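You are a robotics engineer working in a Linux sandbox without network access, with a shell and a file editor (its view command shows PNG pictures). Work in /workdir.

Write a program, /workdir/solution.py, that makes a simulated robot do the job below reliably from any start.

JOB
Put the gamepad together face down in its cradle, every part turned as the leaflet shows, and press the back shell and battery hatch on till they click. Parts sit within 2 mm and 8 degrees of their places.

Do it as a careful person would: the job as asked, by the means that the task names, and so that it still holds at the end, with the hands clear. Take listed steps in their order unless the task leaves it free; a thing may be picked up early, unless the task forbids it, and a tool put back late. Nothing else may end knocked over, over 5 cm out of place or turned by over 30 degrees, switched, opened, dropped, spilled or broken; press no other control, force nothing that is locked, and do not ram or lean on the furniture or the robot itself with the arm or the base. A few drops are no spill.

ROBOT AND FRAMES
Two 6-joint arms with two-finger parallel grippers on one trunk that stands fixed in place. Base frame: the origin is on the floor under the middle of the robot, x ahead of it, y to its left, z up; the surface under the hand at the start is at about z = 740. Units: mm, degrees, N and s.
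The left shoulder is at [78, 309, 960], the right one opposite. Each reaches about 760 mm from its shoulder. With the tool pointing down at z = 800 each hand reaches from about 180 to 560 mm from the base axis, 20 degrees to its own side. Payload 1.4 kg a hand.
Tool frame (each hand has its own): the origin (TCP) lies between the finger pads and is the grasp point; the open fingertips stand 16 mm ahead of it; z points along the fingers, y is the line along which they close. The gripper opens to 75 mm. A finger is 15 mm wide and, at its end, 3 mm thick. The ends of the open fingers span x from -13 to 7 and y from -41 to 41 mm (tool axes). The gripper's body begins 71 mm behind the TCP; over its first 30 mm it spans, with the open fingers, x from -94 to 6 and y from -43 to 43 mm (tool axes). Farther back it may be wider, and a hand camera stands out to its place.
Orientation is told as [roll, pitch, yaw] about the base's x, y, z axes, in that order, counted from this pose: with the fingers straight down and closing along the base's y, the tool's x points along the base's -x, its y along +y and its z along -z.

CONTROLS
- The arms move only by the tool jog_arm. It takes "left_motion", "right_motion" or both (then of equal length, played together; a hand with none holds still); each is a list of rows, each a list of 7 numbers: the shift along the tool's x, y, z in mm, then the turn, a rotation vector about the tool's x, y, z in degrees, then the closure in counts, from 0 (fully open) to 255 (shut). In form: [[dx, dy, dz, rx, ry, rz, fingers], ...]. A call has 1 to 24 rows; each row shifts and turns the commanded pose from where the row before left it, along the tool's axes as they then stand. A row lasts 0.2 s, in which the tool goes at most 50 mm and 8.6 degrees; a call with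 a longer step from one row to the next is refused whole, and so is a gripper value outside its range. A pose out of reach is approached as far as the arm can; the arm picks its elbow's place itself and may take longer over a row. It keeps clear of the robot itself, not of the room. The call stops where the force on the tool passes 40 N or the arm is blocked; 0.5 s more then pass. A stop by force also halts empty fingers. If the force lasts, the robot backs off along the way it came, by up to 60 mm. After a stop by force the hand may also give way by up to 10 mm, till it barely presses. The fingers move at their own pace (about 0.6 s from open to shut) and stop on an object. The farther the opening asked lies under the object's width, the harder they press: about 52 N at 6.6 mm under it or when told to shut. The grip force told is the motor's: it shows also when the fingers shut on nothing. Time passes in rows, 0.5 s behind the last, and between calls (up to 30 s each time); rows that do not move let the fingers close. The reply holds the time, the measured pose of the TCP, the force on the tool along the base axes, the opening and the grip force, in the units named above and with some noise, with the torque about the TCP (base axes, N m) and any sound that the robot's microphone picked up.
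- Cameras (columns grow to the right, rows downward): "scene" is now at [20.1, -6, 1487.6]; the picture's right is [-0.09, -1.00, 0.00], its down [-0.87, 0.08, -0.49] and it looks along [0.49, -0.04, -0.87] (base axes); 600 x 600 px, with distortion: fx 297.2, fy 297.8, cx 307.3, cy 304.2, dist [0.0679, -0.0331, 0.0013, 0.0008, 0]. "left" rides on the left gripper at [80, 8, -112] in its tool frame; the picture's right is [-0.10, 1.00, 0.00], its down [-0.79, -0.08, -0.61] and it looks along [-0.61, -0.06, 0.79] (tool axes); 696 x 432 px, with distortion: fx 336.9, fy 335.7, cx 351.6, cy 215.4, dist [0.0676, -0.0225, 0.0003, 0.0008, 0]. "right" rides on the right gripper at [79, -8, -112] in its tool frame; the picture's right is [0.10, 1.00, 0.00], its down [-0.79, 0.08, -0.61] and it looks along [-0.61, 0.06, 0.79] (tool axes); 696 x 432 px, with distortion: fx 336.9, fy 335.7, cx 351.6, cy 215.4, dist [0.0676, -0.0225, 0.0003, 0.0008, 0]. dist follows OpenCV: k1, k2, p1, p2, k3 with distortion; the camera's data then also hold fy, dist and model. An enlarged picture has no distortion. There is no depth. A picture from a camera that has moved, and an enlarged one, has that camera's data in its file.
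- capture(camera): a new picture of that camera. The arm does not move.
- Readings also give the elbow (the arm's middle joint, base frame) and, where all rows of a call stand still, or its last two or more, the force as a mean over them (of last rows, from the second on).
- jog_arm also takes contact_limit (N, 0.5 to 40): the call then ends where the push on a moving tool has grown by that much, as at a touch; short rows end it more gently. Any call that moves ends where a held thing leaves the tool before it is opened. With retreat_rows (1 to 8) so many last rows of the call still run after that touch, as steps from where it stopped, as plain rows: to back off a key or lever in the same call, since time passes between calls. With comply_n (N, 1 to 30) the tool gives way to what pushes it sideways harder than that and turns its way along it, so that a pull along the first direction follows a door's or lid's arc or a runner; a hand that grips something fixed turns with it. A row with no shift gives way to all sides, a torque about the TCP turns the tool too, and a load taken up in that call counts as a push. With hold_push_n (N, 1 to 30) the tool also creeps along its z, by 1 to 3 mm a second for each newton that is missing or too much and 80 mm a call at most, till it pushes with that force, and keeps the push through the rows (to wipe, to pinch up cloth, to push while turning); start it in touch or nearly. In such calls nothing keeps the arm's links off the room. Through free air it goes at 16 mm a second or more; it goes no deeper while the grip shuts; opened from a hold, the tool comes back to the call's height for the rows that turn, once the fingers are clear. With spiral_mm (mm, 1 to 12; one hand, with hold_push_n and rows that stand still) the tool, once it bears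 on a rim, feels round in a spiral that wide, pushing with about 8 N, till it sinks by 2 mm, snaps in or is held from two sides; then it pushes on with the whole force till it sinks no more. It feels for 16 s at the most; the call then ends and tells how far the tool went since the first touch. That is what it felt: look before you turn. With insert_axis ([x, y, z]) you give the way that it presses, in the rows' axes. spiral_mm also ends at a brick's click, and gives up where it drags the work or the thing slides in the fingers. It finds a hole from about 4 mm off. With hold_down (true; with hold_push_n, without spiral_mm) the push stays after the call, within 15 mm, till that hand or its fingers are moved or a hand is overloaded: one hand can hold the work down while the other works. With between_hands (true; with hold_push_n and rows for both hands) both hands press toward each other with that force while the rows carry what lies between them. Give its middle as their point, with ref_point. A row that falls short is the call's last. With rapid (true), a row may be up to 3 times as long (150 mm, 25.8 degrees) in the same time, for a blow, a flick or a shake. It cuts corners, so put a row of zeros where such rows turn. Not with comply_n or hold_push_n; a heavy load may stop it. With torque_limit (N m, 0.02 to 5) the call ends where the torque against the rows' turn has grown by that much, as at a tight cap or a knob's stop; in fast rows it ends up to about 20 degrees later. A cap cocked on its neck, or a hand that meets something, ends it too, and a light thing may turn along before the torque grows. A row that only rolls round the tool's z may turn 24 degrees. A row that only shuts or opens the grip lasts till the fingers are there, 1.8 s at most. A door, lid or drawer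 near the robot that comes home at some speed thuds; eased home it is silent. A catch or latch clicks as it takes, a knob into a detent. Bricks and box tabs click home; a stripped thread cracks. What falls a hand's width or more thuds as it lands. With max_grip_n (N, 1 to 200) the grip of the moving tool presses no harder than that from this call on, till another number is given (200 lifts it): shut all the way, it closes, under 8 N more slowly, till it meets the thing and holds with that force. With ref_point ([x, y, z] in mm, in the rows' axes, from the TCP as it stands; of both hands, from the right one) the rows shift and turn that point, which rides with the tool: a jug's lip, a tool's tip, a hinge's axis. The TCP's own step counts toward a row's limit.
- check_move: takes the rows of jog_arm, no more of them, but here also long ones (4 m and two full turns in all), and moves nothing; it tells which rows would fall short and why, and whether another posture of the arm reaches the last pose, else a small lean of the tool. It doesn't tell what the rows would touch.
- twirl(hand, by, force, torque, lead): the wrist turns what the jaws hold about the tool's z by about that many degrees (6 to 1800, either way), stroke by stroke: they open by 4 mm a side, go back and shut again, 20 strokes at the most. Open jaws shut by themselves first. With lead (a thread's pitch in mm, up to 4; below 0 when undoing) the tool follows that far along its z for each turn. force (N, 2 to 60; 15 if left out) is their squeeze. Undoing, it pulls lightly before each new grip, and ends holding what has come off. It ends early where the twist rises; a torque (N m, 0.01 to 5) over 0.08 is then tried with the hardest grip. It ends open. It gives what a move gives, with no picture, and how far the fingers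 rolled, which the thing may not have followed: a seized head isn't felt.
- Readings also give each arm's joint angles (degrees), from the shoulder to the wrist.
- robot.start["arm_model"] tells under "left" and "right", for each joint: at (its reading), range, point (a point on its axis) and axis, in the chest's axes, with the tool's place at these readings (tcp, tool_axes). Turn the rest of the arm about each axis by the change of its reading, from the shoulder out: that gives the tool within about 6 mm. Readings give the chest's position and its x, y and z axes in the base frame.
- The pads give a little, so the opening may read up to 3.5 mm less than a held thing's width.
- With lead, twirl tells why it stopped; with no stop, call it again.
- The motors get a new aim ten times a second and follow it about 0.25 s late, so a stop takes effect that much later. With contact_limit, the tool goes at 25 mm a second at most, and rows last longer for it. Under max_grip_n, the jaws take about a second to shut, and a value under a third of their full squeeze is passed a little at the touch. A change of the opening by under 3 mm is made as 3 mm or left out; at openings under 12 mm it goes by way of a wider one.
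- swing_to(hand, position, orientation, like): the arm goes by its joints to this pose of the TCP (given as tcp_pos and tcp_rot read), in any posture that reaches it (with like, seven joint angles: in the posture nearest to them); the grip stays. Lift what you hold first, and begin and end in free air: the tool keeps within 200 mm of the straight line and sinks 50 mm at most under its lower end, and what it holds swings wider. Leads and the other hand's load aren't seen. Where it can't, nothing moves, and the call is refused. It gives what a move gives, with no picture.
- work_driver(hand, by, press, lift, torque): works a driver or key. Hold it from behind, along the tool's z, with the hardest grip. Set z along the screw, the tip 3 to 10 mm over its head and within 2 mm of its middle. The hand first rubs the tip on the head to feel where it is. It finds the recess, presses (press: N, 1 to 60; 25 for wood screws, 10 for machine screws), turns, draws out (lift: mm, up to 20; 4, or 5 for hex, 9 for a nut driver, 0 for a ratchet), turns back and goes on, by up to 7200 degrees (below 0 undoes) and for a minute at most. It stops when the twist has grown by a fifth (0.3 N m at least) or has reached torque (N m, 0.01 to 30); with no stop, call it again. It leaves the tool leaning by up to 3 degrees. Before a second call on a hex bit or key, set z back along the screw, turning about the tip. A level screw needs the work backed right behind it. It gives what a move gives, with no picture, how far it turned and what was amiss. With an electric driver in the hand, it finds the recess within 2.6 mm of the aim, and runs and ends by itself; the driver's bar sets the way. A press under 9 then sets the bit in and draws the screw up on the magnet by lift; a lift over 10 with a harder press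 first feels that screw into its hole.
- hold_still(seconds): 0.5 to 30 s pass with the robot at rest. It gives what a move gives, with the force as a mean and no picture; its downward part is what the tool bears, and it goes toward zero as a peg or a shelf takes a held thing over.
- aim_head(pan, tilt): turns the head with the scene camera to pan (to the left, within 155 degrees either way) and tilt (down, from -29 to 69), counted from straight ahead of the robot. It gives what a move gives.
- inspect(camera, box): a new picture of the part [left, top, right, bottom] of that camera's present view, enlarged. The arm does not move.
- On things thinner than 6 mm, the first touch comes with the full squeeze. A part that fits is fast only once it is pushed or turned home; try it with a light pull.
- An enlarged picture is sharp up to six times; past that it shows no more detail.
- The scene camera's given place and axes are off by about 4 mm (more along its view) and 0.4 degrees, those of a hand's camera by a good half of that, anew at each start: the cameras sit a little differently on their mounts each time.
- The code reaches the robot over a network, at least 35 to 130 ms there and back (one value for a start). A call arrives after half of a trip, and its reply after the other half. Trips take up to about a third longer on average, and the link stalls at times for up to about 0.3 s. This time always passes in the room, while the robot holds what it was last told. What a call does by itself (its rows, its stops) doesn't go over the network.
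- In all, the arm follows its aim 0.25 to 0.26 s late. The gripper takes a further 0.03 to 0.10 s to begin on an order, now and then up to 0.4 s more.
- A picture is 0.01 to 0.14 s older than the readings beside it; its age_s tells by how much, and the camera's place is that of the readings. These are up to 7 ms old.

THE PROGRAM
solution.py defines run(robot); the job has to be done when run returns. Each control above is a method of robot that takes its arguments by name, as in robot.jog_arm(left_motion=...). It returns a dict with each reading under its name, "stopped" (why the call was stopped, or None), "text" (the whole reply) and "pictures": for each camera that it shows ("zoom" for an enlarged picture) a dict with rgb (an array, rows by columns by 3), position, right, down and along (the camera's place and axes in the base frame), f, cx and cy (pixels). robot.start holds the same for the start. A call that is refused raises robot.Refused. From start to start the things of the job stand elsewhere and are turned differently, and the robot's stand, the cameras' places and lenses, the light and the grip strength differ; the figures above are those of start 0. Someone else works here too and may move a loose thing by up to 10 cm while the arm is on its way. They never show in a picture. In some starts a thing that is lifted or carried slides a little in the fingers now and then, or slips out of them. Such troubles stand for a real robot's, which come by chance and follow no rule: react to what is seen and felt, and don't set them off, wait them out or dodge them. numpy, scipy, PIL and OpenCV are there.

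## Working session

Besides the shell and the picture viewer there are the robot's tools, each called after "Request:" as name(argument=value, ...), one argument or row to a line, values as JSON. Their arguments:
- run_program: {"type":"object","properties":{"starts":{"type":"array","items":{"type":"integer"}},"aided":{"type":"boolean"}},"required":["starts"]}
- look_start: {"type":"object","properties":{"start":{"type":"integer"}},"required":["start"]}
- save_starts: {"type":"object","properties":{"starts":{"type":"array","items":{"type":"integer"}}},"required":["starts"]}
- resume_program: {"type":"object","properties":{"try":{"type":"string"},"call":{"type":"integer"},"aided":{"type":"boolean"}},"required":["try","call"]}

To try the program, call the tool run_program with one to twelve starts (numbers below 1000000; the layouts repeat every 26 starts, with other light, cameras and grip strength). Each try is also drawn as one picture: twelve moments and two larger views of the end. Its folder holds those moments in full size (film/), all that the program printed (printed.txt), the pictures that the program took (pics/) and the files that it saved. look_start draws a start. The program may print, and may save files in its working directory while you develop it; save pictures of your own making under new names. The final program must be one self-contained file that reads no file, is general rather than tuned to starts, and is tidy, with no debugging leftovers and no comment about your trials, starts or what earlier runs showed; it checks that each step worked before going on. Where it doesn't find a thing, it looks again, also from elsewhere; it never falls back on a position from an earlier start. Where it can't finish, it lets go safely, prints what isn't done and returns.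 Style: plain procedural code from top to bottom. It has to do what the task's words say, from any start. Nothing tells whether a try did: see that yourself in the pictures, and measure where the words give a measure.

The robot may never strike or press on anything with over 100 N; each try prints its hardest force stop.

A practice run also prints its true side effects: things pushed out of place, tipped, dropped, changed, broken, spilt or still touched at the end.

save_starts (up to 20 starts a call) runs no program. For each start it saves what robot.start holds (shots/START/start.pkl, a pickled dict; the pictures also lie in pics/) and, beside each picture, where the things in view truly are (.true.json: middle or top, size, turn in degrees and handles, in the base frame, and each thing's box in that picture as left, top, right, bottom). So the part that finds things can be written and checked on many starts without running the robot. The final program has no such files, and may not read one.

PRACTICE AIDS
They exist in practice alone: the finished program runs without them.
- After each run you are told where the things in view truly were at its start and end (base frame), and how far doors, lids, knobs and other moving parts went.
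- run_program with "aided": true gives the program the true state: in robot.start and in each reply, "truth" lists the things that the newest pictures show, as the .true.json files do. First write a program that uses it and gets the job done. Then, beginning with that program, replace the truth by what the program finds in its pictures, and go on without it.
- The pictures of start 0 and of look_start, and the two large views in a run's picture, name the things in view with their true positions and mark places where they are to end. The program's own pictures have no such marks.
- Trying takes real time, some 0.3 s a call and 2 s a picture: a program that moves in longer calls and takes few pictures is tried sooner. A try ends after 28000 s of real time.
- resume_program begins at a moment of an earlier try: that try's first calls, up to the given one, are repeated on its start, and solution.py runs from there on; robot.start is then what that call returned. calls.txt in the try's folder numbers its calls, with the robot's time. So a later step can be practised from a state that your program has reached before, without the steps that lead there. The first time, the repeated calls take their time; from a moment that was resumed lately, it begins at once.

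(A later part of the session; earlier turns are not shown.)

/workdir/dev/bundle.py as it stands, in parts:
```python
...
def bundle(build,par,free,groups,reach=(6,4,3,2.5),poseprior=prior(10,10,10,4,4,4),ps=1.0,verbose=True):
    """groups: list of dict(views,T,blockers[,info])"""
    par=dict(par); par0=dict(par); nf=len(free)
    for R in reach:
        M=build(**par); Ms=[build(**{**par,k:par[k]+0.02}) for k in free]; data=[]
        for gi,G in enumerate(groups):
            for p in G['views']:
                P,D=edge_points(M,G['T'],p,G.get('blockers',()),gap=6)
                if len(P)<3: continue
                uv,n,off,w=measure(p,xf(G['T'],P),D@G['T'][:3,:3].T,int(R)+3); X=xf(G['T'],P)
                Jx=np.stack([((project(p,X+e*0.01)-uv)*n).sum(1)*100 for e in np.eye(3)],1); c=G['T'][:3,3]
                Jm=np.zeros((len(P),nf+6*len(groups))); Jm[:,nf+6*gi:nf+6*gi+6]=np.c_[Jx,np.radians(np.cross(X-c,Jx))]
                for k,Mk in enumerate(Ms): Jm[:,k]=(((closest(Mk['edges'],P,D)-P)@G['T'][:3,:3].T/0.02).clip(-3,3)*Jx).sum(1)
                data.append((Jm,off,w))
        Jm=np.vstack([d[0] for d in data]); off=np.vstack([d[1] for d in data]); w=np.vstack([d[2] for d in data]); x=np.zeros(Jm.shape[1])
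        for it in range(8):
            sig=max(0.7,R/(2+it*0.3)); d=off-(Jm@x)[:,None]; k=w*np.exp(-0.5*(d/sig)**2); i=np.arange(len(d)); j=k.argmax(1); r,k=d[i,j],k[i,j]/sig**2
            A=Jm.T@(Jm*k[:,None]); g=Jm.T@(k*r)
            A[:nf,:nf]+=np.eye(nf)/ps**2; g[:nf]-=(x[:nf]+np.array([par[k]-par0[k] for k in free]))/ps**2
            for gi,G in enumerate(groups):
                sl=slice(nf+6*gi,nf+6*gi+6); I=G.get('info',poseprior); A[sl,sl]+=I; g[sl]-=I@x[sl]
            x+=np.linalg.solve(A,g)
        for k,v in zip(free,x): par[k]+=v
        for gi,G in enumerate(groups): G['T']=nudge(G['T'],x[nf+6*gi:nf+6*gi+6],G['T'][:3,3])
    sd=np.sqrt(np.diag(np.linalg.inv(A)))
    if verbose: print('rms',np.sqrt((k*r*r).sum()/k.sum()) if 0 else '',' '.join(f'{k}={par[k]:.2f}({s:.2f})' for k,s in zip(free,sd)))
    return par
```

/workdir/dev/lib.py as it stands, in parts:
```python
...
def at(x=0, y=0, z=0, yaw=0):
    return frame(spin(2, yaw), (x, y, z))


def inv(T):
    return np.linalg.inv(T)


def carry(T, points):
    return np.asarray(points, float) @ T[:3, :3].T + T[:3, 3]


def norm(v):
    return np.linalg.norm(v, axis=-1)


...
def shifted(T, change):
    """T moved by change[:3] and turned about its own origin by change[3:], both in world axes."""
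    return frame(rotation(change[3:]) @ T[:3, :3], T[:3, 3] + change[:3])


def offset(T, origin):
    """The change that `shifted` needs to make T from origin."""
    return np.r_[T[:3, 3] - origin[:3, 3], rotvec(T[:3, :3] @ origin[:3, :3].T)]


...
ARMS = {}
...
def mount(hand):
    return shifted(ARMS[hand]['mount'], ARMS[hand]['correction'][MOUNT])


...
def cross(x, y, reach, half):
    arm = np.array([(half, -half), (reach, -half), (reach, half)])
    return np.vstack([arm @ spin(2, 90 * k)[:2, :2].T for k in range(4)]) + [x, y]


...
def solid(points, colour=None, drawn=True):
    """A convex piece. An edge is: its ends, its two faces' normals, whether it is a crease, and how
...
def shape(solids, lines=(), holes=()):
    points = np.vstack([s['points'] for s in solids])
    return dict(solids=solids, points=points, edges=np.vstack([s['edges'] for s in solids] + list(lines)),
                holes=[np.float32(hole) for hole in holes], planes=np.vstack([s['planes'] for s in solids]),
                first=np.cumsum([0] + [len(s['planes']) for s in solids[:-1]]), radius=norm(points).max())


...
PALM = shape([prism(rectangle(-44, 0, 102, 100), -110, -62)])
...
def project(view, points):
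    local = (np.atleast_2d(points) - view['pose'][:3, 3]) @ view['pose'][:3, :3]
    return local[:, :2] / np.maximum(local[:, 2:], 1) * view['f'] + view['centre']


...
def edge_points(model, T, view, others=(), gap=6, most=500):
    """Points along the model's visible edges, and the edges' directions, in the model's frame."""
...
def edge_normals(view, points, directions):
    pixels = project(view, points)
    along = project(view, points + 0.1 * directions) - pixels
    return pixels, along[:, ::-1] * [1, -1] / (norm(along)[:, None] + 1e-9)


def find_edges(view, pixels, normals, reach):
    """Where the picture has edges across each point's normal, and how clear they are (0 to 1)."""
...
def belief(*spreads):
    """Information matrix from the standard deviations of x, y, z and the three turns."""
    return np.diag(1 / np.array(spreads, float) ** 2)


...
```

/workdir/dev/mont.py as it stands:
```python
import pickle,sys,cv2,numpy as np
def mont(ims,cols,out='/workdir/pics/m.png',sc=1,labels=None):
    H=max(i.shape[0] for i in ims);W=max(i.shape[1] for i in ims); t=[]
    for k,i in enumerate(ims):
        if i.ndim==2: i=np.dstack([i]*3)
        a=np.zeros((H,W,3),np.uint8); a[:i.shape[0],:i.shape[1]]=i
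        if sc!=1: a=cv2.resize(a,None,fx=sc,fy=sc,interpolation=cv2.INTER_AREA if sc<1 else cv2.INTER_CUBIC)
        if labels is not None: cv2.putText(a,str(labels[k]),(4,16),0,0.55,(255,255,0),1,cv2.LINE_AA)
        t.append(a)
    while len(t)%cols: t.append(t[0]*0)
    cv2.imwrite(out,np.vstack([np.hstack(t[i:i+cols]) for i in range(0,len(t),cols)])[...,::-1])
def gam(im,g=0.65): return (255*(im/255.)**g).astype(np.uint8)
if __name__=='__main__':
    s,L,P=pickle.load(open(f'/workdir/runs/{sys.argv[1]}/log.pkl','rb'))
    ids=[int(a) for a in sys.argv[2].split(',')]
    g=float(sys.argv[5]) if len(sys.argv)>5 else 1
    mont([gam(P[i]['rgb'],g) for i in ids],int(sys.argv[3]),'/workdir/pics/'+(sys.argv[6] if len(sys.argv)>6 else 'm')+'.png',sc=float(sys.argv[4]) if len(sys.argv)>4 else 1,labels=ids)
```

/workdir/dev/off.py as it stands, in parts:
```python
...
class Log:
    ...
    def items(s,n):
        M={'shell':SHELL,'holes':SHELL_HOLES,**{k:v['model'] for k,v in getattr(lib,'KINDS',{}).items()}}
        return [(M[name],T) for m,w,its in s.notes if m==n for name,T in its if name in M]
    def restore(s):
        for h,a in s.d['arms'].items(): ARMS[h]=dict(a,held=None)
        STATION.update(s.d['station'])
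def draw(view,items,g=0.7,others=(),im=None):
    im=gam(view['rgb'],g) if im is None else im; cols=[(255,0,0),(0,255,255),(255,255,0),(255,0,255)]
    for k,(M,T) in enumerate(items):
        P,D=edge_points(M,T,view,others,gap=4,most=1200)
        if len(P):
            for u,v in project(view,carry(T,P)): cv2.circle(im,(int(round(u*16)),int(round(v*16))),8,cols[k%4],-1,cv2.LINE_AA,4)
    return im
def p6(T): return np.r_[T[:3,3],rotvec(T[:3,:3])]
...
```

View /workdir/pics/m.png

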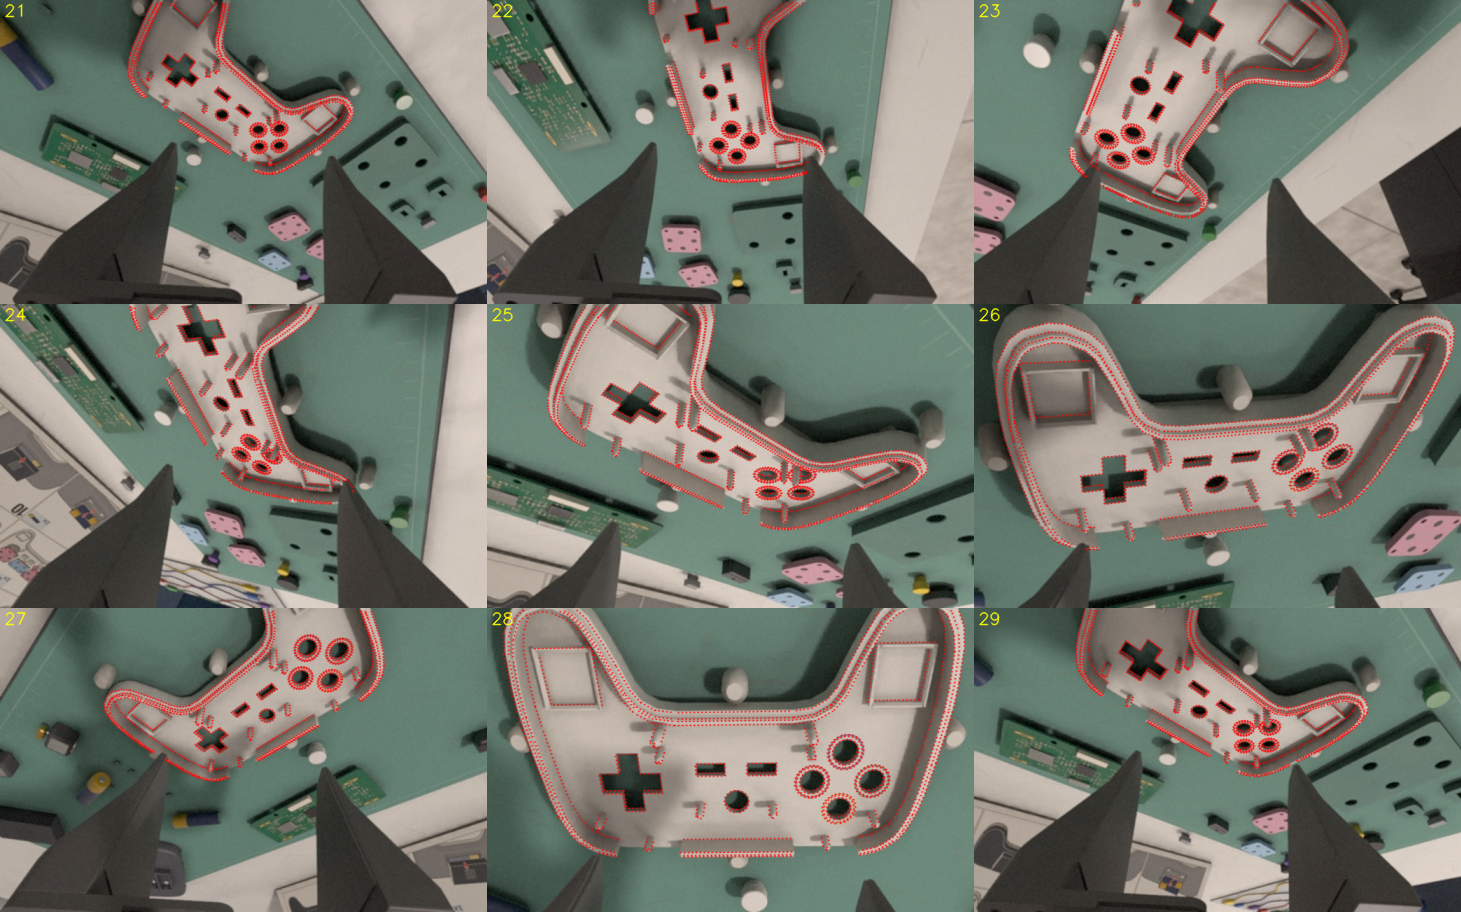

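View /workdir/pics/m2.png

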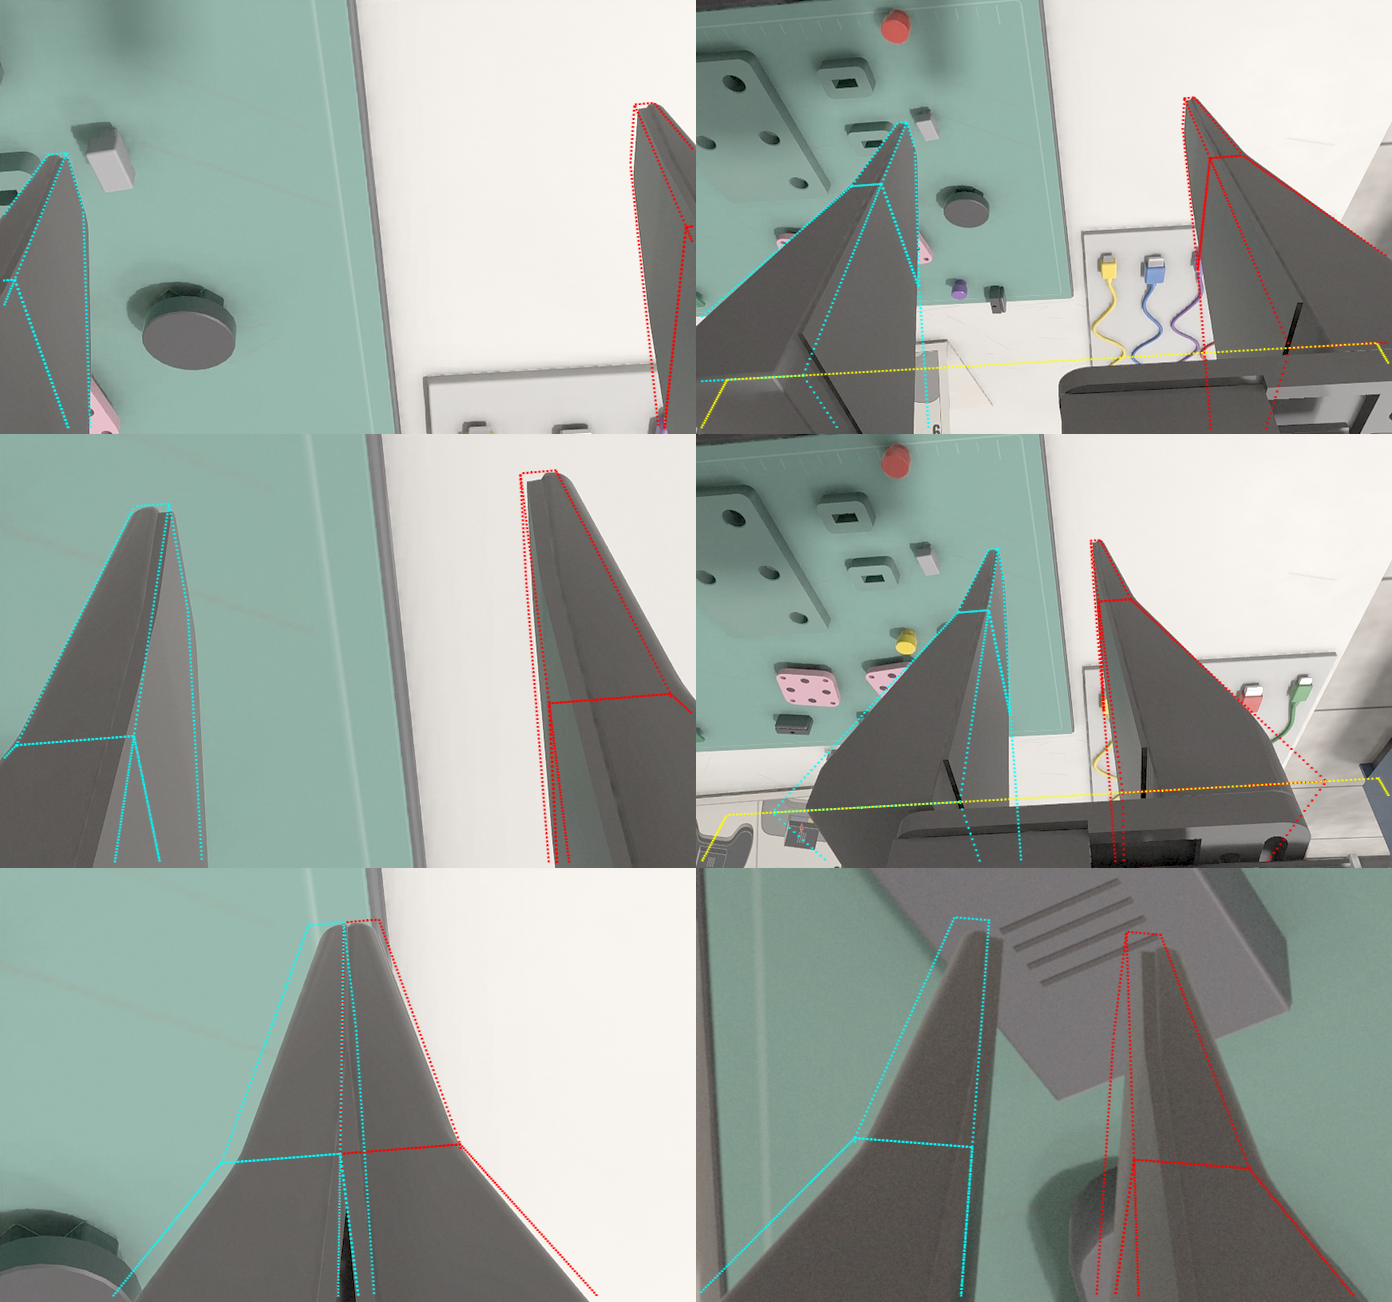

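```bash
cd /workdir/dev; cat > bund.py <<'EOF'
from off import *
def closest(E,P,D):
    a=E[:,:3]; d=E[:,3:6]-a; L=norm(d); u=d/L[:,None]; out=np.zeros_like(P)
    for s in range(0,len(P),300):
        p=P[s:s+300]; t=np.clip(p@u.T-(a*u).sum(1),0,L)
        d2=(p*p).sum(1)[:,None]-2*p@a.T+(a*a).sum(1)-2*t*(p@u.T-(a*u).sum(1))+t*t
        k=(np.sqrt(np.maximum(d2,0))+5*(1-np.abs(D[s:s+300]@u.T))).argmin(1)
        out[s:s+300]=a[k]+t[np.arange(len(p)),k][:,None]*u[k]
    return out
def bundle(build,par,free,groups,reach=(6,4,3,2.5,2),ps=1.0,gap=5):
    """groups: dict(T,info,obs=[(view,key,local,others)]); build(**par) -> {key:model} or model"""
    par=dict(par); par0=dict(par); nf=len(free); B=lambda p:(lambda m:m if 'edges' not in m else {0:m})(build(**p))
    for G in groups: G.setdefault('T0',G['T'].copy())
    for R in reach:
        M=B(par); Ms=[B({**par,k:par[k]+0.02}) for k in free]; data=[]
        for gi,G in enumerate(groups):
            G['sup']=[]
            for v,key,loc,oth in G['obs']:
                T=G['T']@loc; P,D=edge_points(M[key],T,v,oth,gap)
                if len(P)<3: continue
                X=carry(T,P); uv,n=edge_normals(v,X,D@T[:3,:3].T); off,w=find_edges(v,uv,n,int(R)+3)
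                G['sup'].append((w*np.exp(-0.5*(off/1.3)**2)).max(1).mean())
                Jx=np.stack([((project(v,X+e*0.01)-uv)*n).sum(1)*100 for e in np.eye(3)],1); c=G['T'][:3,3]
                Jm=np.zeros((len(P),nf+6*len(groups))); Jm[:,nf+6*gi:nf+6*gi+6]=np.c_[Jx,np.radians(np.cross(X-c,Jx))]
                for k,Mk in enumerate(Ms): Jm[:,k]=(((closest(Mk[key]['edges'],P,D)-P)@T[:3,:3].T/0.02).clip(-3,3)*Jx).sum(1)
                data.append((Jm,off,w))
        Jm=np.vstack([d[0] for d in data]); off=np.vstack([d[1] for d in data]); w=np.vstack([d[2] for d in data]); x=np.zeros(Jm.shape[1])
        for it in range(8):
            sig=max(0.7,R/(2+it*0.3)); d=off-(Jm@x)[:,None]; k=w*np.exp(-0.5*(d/sig)**2); i=np.arange(len(d)); j=k.argmax(1); r,k=d[i,j],0.3*k[i,j]/sig**2
            A=Jm.T@(Jm*k[:,None]); g=Jm.T@(k*r)
            A[:nf,:nf]+=np.eye(nf)/ps**2; g[:nf]-=(x[:nf]+np.array([par[k]-par0[k] for k in free]))/ps**2
            for gi,G in enumerate(groups):
                sl=slice(nf+6*gi,nf+6*gi+6); I=G['info']; A[sl,sl]+=I; g[sl]-=I@(x[sl]+offset(G['T'],G['T0']))
            x+=np.linalg.solve(A,g)
        for k,v in zip(free,x): par[k]+=float(v)
        for gi,G in enumerate(groups): G['T']=shifted(G['T'],x[nf+6*gi:nf+6*gi+6])
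    sd=np.sqrt(np.diag(np.linalg.inv(A)))
    print(' '.join(f'{k}={par[k]:.2f}({s:.2f})' for k,s in zip(free,sd)),'| support',np.array([np.mean(G['sup']) for G in groups]))
    return par
def defaults(f):
    import inspect
    return {k:v.default for k,v in inspect.signature(f).parameters.items()}
EOF
cat > bf.py <<'EOF'
from bund import *
def fing(g=0.2,t0=1.6,t1=2.5,z1=15,zk=-12,tk=7,xb=-2,xk=-29,zr=-45,tr=22,xr=-70,xf=7,zi=15.5):
    out={}
    for side in (1,-1):
        tip=[(7,g,zi),(7,t0,16),(7,t1,z1),(xb,g,zi),(xb,t0,16),(xb-1,t1,z1)]
        knee=[(xf,g,zk),(xf,tk,zk),(xk,g,zk),(xk,4,zk)]
        root=[(xf,g,zr),(xf,tr,zr),(xr,g,zr),(xr,6,zr)]
        m=shape([solid(np.array(tip+knee)*[1,side,1]),solid(np.array(knee+root)*[1,side,1])])
        e=m['edges']; m['edges']=e[(abs(e[:,2]-e[:,5])>0.1)|(e[:,2]>14)]; m['edges'][:,12]=0
        out[side]=m
    return out
if __name__=='__main__':
    L=Log('012_start0'); L.restore(); G=[]
    for h,ids in (('left',range(11,19)),('right',range(30,38))):
        obs=[]
        for i in ids:
            v=L[i]; v['pose']=ARMS[h]['mount']; v['blockers']=[(PALM,np.eye(4))]
            obs+=[(v,s,at(y=s*v['opening']/2),()) for s in (1,-1)]
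        G.append(dict(T=inv(mount(h)@inv(ARMS[h]['mount']))@at(y=0.8*(h=='right')),T0=np.eye(4),info=belief(2,2,2,.25,.25,.25),obs=obs))
    par=defaults(fing); par=bundle(fing,par,[k for k in par if k not in ('xf',)],G,reach=(16,10,6,4,3,2.5,2),ps=2)
    for g in G: print(p6(g['T']),np.array(g['sup']))
    M=fing(**par); ims=[]
    for g,k in ((G[0],4),(G[0],8),(G[1],0),(G[1],12)):
        v=g['obs'][k][0]; ims.append(draw(v,[(M[s],g['T']@loc) for _,s,loc,_ in g['obs'][k:k+2]],0.5))
    mont(ims,2)
EOF
python3 bf.py
```

```text
g=0.01(0.01) t0=2.17(0.08) t1=2.98(0.03) z1=14.94(0.15) zk=-11.90(0.12) tk=7.71(0.02) xb=-4.10(0.11) xk=-28.35(0.25) zr=-45.28(1.77) tr=21.52(0.74) xr=-69.93(1.94) zi=15.55(0.12) | support [0.76 0.7 ]
[ 2.05  0.73 -2.04  0.07 -0.28  0.09] [0.78 0.77 0.81 0.7  0.88 0.8  0.8  0.67 0.91 0.82 0.75 0.68 0.64 0.78 0.76 0.65]
[-3.17 -1.57  1.51 -0.13 -0.3  -0.01] [0.78 0.75 0.71 0.7  0.76 0.77 0.66 0.69 0.68 0.76 0.62 0.66 0.56 0.76 0.57 0.76]
```

View /workdir/pics/m.png

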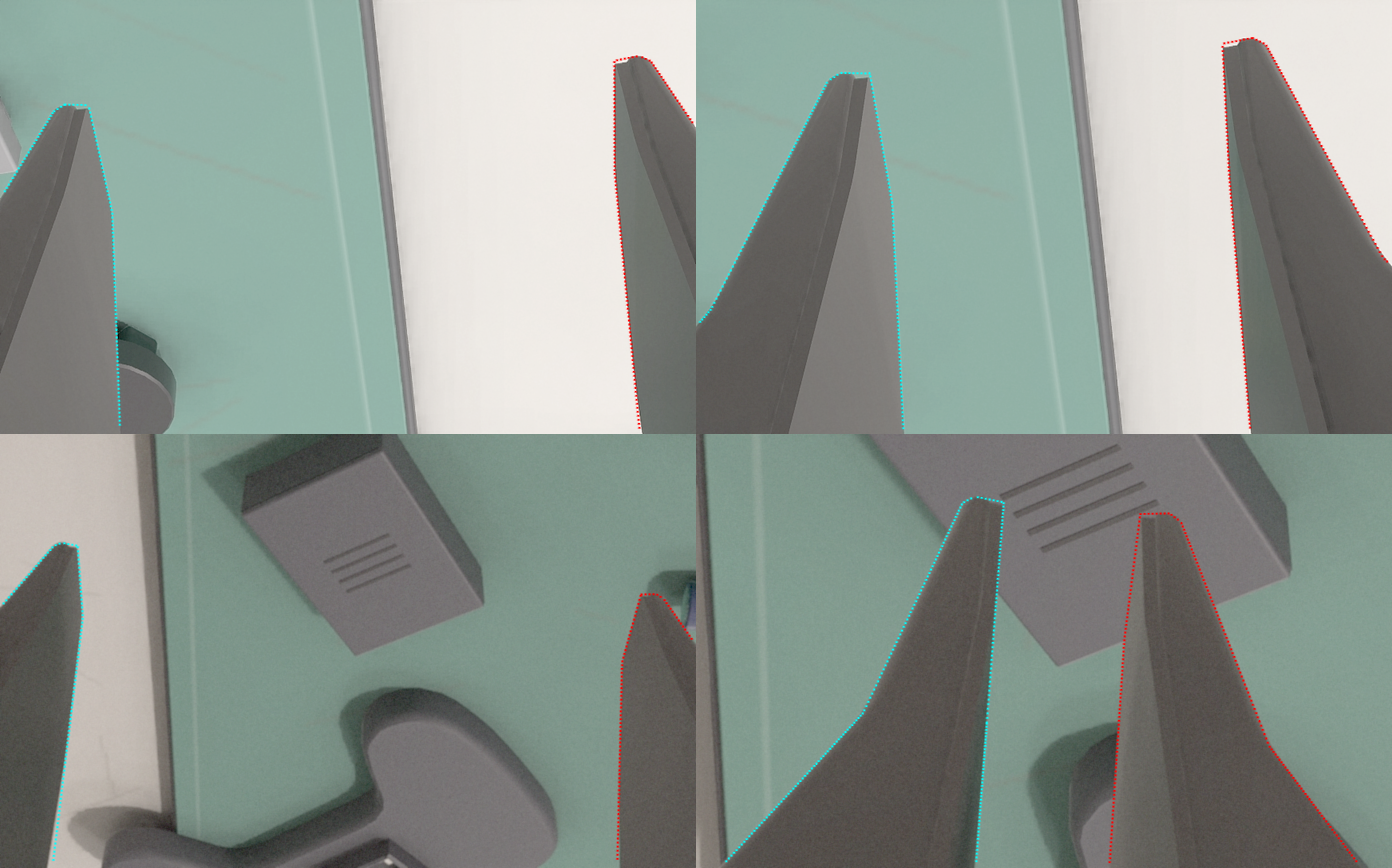

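```bash
cd /workdir; ls; ls src dev runs; wc -l src/* dev/*.py
```

```text
dev
pics
runs
shots
solution.py
src
start0
dev:
an1.py
an2.py
an3.py
an4.py
an5.py
an6.py
an8.py
an9.py
ba1.py
ba2.py
ba3.py
base0.py
bf.py
build.sh
bund.py
bundle.py
hook.py
k1.py
kin0.py
lib.py
mont.py
off.py
poses7.pkl
shellpar.pkl
t.py
t12.py
t8.py
t9.py
util.py
views6.pkl
vis.py

runs:
002_start1
003_start0
004_start1
004_start10
004_start11
004_start12
004_start2
004_start3
004_start4
004_start5
004_start6
004_start7
004_start8
004_start9
005_start0
006_start0
007_start0
008_start0
008_start1
008_start2
009_start0
010_start0
011_start0
012_start0
012_start2

src:
a_geometry.py
b_arm.py
c_shapes.py
d_shell.py
e_hand.py
f_vision.py
g_station.py
    70 src/a_geometry.py
   236 src/b_arm.py
    84 src/c_shapes.py
    41 src/d_shell.py
    15 src/e_hand.py
   170 src/f_vision.py
   103 src/g_station.py
     9 dev/an1.py
    14 dev/an2.py
    17 dev/an3.py
    23 dev/an4.py
    27 dev/an5.py
    19 dev/an6.py
    11 dev/an8.py
     5 dev/an9.py
    18 dev/ba1.py
    15 dev/ba2.py
    41 dev/ba3.py
    26 dev/base0.py
    25 dev/bf.py
    42 dev/bund.py
    35 dev/bundle.py
    43 dev/hook.py
    84 dev/k1.py
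    29 dev/kin0.py
   720 dev/lib.py
    17 dev/mont.py
    33 dev/off.py
     8 dev/t.py
    19 dev/t12.py
    40 dev/t8.py
    58 dev/t9.py
    29 dev/util.py
   121 dev/vis.py
  2247 total
```

```bash
cd /workdir; cat src/a_geometry.py src/b_arm.py
```

```text
"""Assemble the gamepad in its cradle, in the leaflet's order.

Parts are found by fitting shape models to the edges in camera pictures. Each arm is first
calibrated on the front shell. Every part is then picked up, measured in the fingers against the
shell, lowered into its place and checked there. Units are mm and degrees; poses are 4x4 matrices.
"""
import itertools

import cv2
import numpy as np
from scipy.optimize import least_squares
from scipy.spatial import ConvexHull
from scipy.spatial.transform import Rotation


# ---------------------------------------------------------------- geometry

def spin(axis, angle):
    """Rotation (or an array of them) about axis 0, 1 or 2."""
    c, s = np.cos(np.radians(angle)), np.sin(np.radians(angle))
    i, j = (axis + 1) % 3, (axis + 2) % 3
    R = np.zeros(np.shape(angle) + (3, 3))
    R[..., axis, axis], R[..., i, i], R[..., j, j], R[..., i, j], R[..., j, i] = 1, c, c, -s, s
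    return R


def frame(R, p=(0, 0, 0)):
    T = np.zeros(np.shape(R)[:-2] + (4, 4))
    T[..., :3, :3], T[..., :3, 3], T[..., 3, 3] = R, p, 1
    return T


def at(x=0, y=0, z=0, yaw=0):
    return frame(spin(2, yaw), (x, y, z))


def inv(T):
    return np.linalg.inv(T)


def carry(T, points):
    return np.asarray(points, float) @ T[:3, :3].T + T[:3, 3]


def norm(v):
    return np.linalg.norm(v, axis=-1)


def rotation(vector):
    return Rotation.from_rotvec(vector, degrees=True).as_matrix()


def rotvec(R):
    return Rotation.from_matrix(R).as_rotvec(degrees=True)


def shifted(T, change):
    """T moved by change[:3] and turned about its own origin by change[3:], both in world axes."""
    return frame(rotation(change[3:]) @ T[:3, :3], T[:3, 3] + change[:3])


def offset(T, origin):
    """The change that `shifted` needs to make T from origin."""
    return np.r_[T[:3, 3] - origin[:3, 3], rotvec(T[:3, :3] @ origin[:3, :3].T)]


def raised(T, height):
    return at(z=height) @ T


# ---------------------------------------------------------------- arms

SIDE = {'left': 1, 'right': -1}
DOWN = np.diag([-1., 1, -1])
LOWEST = np.array([-148, -88, 16, -88, 2, -118.])
HIGHEST = np.array([148, 118, 175, 88, 178, 118.])
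UPPER_ARM, FOREARM, WRIST_DROP, WRIST_TO_TCP = 264, (245, 0, 60), (0, 0, -74), (-44, 0, -166.3)
ARMS = {}


class Failure(Exception):
    """A step that did not work."""


def chain(hand, q):
    """Tool pose at joint angles q, with a point on each joint's axis and that axis."""
    base = spin(2, q[0])
    first = np.array([60, 300. * SIDE[hand], 960])
    shoulder = first + base @ [20, 0, 0]
    elbow = shoulder + base @ spin(1, q[1]) @ [0, 0, UPPER_ARM]
    fourth = elbow + base @ spin(1, q[1] + q[2] - 90) @ FOREARM
    link = base @ spin(1, q[1] + q[2] + q[3] - 180)
    wrist = fourth + link @ WRIST_DROP
    R = link @ spin(0, 90 - q[4]) @ spin(2, -q[5])
    points = np.array([first, shoulder, elbow, fourth, wrist, wrist])
    axes = np.array([[0, 0, 1], base[:, 1], base[:, 1], base[:, 1], -link[:, 0], -R[:, 2]])
    return frame(R @ DOWN, wrist + R @ WRIST_TO_TCP), points, axes


def forward(hand, q):
    return chain(hand, q)[0]


def inverse(hand, T):
    """Joint angles for a tool pose (or an array of them); NaN where the arm is too short."""
    R = T[..., :3, :3] @ DOWN
    wrist = T[..., :3, 3] - R @ WRIST_TO_TCP - [60, 300 * SIDE[hand], 960]
    pan = np.degrees(np.arctan2(wrist[..., 1], wrist[..., 0]))
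    R = spin(2, -pan) @ R
    lean = np.degrees(np.arctan2(R[..., 0, 2], R[..., 2, 2]))
    R = spin(1, -lean) @ R
    roll = np.degrees(np.arctan2(-R[..., 1, 2], R[..., 2, 2]))
    twist = np.degrees(np.arctan2(R[..., 0, 1], R[..., 0, 0]))
    drop = spin(1, lean) @ WRIST_DROP
    out, up = norm(wrist[..., :2]) - 20 - drop[..., 0], wrist[..., 2] - drop[..., 2]
    fore = norm(FOREARM)
    cosine = (out ** 2 + up ** 2 - UPPER_ARM ** 2 - fore ** 2) / (2 * UPPER_ARM * fore)
    bend = np.arccos(np.where(abs(cosine) < 1, cosine, np.nan))
    shoulder = np.degrees(np.arctan2(out, up) - np.arctan2(fore * np.sin(bend), UPPER_ARM + fore * np.cos(bend)))
    elbow = np.degrees(bend + np.arctan2(FOREARM[2], FOREARM[0]))
    return np.stack([pan, shoulder, elbow, lean + 180 - shoulder - elbow, 90 - roll, twist], -1)


def leeway(q):
    """Degrees left to the nearest joint limit; negative out of reach."""
    return np.nan_to_num(np.minimum(q - LOWEST, HIGHEST - q).min(-1), nan=-99)


def jacobian(hand, q, point):
    """Shift of a point that rides on the tool, and turn of the tool, per degree of each joint."""
    _, points, axes = chain(hand, q)
    return np.vstack([np.radians(np.cross(axes, point - points)).T, axes.T])


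def load(hand, q):
    """Rough torque of the arm's own weight on each joint, N m."""
    T, points, axes = chain(hand, q)
    centres = np.vstack([points[0], (points[1:4] + points[2:5]) / 2, points[4], carry(T, [-40, 0, -100])])
    masses = np.triu(np.tile([0, 1.47, 0.98, 0.47, 0.4, 0.7], (6, 1)))
    moment = masses @ centres - masses.sum(1)[:, None] * points
    return (axes * np.cross(moment, [0, 0, -9.81e-3])).sum(1)


def tool(point, yaw, pitch):
    """Tool pose with the fingers down, turned by yaw and leaning forward by pitch."""
    return frame(spin(2, yaw) @ spin(1, -pitch) @ DOWN, point)


def read_pose(reply, hand):
    R = Rotation.from_euler('xyz', reply[hand + '_tcp_rot'], degrees=True).as_matrix()
    return frame(R @ DOWN, reply[hand + '_tcp_pos'])


def told_camera(picture):
    u, _, vt = np.linalg.svd(np.c_[picture['right'], picture['down'], picture['along']])
    return frame(u @ vt, picture['position'])


# The motors' readings differ from the true pose. The correction holds: each joint's offset, its
# backlash and its give under load, a shift of the arm's base, and the error of the camera's mount.
OFFSET, BACKLASH, GIVE, BASE, MOUNT = slice(0, 6), slice(6, 12), slice(12, 18), slice(18, 21), slice(21, 27)
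USUAL_CORRECTION = np.r_[np.zeros(6), 0.15, 0.02, 0.02, 0.02, 0.05, 0.05, np.zeros(15)]
CORRECTION_SPREAD = np.r_[np.full(6, 2.5), np.full(6, 0.05), 0.01, 0.03, 0.03, 0.3, 0.3, 0.1,
                          6, 6, 2, 2.5, 2.5, 2.5, 0.25, 0.25, 0.25]


def start_arms(robot):
    for hand in SIDE:
        T = read_pose(robot.start, hand)
        ARMS[hand] = dict(aim=T, q=inverse(hand, T), lash=np.zeros(6), trim=np.zeros((2, 6)), closure=0,
                          opening=robot.start[hand + '_grip_width'], correction=USUAL_CORRECTION.copy(),
                          mount=inv(T) @ told_camera(robot.start['pictures'][hand]), held=None)


def track(hand, T):
    """Take over a reading; 'lash' tells against which side of its backlash each joint lies."""
    arm, q = ARMS[hand], inverse(hand, T)
    if not np.isnan(q).any():
        arm['lash'] = np.clip(arm['lash'] + (q - arm['q']) / 0.15, -1, 1)
        arm['q'] = q


def corrected(hand, q, lash, correction):
    true = q + correction[OFFSET] - correction[BACKLASH] * lash + correction[GIVE] * load(hand, q)
    return at(*correction[BASE]) @ forward(hand, true)


def tool_pose(hand):
    arm = ARMS[hand]
    return corrected(hand, arm['q'], arm['lash'], arm['correction'])


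def mount(hand):
    return shifted(ARMS[hand]['mount'], ARMS[hand]['correction'][MOUNT])


def joints_for(hand, T):
    """Motor angles that bring the tool truly to T (or to an array of poses), but for the load."""
    correction = ARMS[hand]['correction']
    return inverse(hand, at(*-correction[BASE]) @ T) - correction[OFFSET]


def exact_joints(hand, T):
    arm, q = ARMS[hand], joints_for(hand, T)
    if leeway(q) < 0:
        raise Failure('a pose is out of reach')
    q = q - arm['correction'][GIVE] * load(hand, q)
    return q + arm['correction'][BACKLASH] * np.clip(arm['lash'] + (q - arm['q']) / 0.15, -1, 1)


def command(robot, hand, aims, **options):
    """Send joint commands as rows, rounded as the robot rounds them. Tells whether all of them ran."""
    arm = ARMS[hand]
    for first in range(0, len(aims), 24):
        rows = []
        for q in aims[first:first + 24]:
            step = inv(arm['aim']) @ forward(hand, np.clip(q, LOWEST, HIGHEST))
            shift, turn = step[:3, 3].round(1), rotvec(step[:3, :3]).round(2)
            arm['aim'] = arm['aim'] @ frame(rotation(turn), shift)
            rows.append([*shift.tolist(), *turn.tolist(), arm['closure']])
        reply = arm['reply'] = getattr(robot, 'jog_arm')(**{hand + '_motion': rows}, **options)
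        track(hand, read_pose(reply, hand))
        arm['opening'] = reply[hand + '_grip_width']
        if reply['stopped'] or 'out of reach' in reply['text']:
            arm['aim'] = read_pose(reply, hand)
            return False
    return True


def in_rows(hand, aims):
    """Fill in commands so that no step is longer than a row may be."""
    rows, last = [], inverse(hand, ARMS[hand]['aim'])
    for q in aims:
        change = offset(forward(hand, q), forward(hand, last))
        count = int(max(norm(change[:3]) / 47, norm(change[3:]) / 8.1)) + 1
        rows += list(np.linspace(last, q, count + 1)[1:])
        last = q
    return rows


def friction(hand, q, way):
    """How far each joint's command must lead it when it moves that way (+1 or -1)."""
    width = np.array([0.3, 0.42, 0.68, 0.45, 0.7, 0.6]) + [0, 0.09, 0, 0.3, 0, 0] * abs(load(hand, q))
    return way * width + np.where(way > 0, *ARMS[hand]['trim'])


def follow(robot, hand, path, learn=True):
    """Take the motors through a list of joint angles, leading each by its friction."""
    arm = ARMS[hand]
    aims, way, turned = [], np.zeros(6), arm['q'].copy()
    aim = inverse(hand, arm['aim'])
    for q in path:
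        moved = (abs(q - turned) > 0.08) | (way * (q - turned) > 0)
        way, turned = np.where(moved, np.sign(q - turned), way), np.where(moved, q, turned)
        aim = np.where(moved, q + friction(hand, q, way), aim)
        aims.append(aim)
    before = arm['q']
    if not command(robot, hand, in_rows(hand, aims + [aim])):
        raise Failure('the arm was stopped')
    if learn:
        miss = np.clip(path[-1] - arm['q'], -0.5, 0.5) * (way * (arm['q'] - before) > 1)
        arm['trim'] += 0.2 * miss * [way > 0, way < 0]


def glide(robot, hand, goals, pace=15, learn=True):
    """Move the tool in straight lines through poses, `pace` mm a row."""
    path, T = [], tool_pose(hand)
    for goal in goals:
        change = offset(goal, T)
        count = int(max(norm(change[:3]) / pace, norm(change[3:]) / 5)) + 1
        path += [exact_joints(hand, shifted(T, change * k / count)) for k in range(1, count + 1)]
        T = goal
    follow(robot, hand, path, learn)


def inch(robot, hand, point, change, weights):
    """Make a small move of a point on the tool with as few joints as will do, since each joint that
    starts to slip adds scatter. Tells whether any move was worth making."""
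    arm = ARMS[hand]
    J, wish = jacobian(hand, arm['q'], point) * weights[:, None], change * weights
    scatter = (J ** 2).sum(0) * np.array([0.15, 0.08, 0.12, 0.09, 0.09, 0.1]) ** 2
    least, steps = wish @ wish, None
    for used in map(np.array, itertools.product((0, 1), repeat=6)):
        K = J * used
        dq = np.linalg.solve(K.T @ K + 0.01 * np.eye(6), K.T @ wish)
        cost = ((wish - K @ dq) ** 2).sum() + scatter @ used + 0.01 * dq @ dq
        if cost < least - 1e-6:
            least, steps = cost, dq
    if steps is None:
        return False
    way, aim = np.sign(steps), inverse(hand, arm['aim'])
    goal = arm['q'] + steps + arm['correction'][BACKLASH] * (way - arm['lash']) * abs(way)
    ahead = np.maximum(way * (goal + friction(hand, goal, way) - aim), 0.7 * abs(steps))
    count = int(norm(change[:3]) / 2) + 2
    rest = ahead * np.minimum(abs(steps) / np.maximum(ahead, 1e-6), 1)
    aims = [aim + way * (ahead - rest * (1 - k / count)) for k in range(1, count + 1)]
    if not command(robot, hand, in_rows(hand, aims + aims[-1:])):
        raise Failure('the arm was stopped')
    return True


def set_fingers(robot, hand, opening, rows=1, **options):
    ARMS[hand]['closure'] = int(np.clip(round(255 * (1 - opening / 75)), 0, 255))
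    command(robot, hand, [inverse(hand, ARMS[hand]['aim'])] * rows, **options)
```

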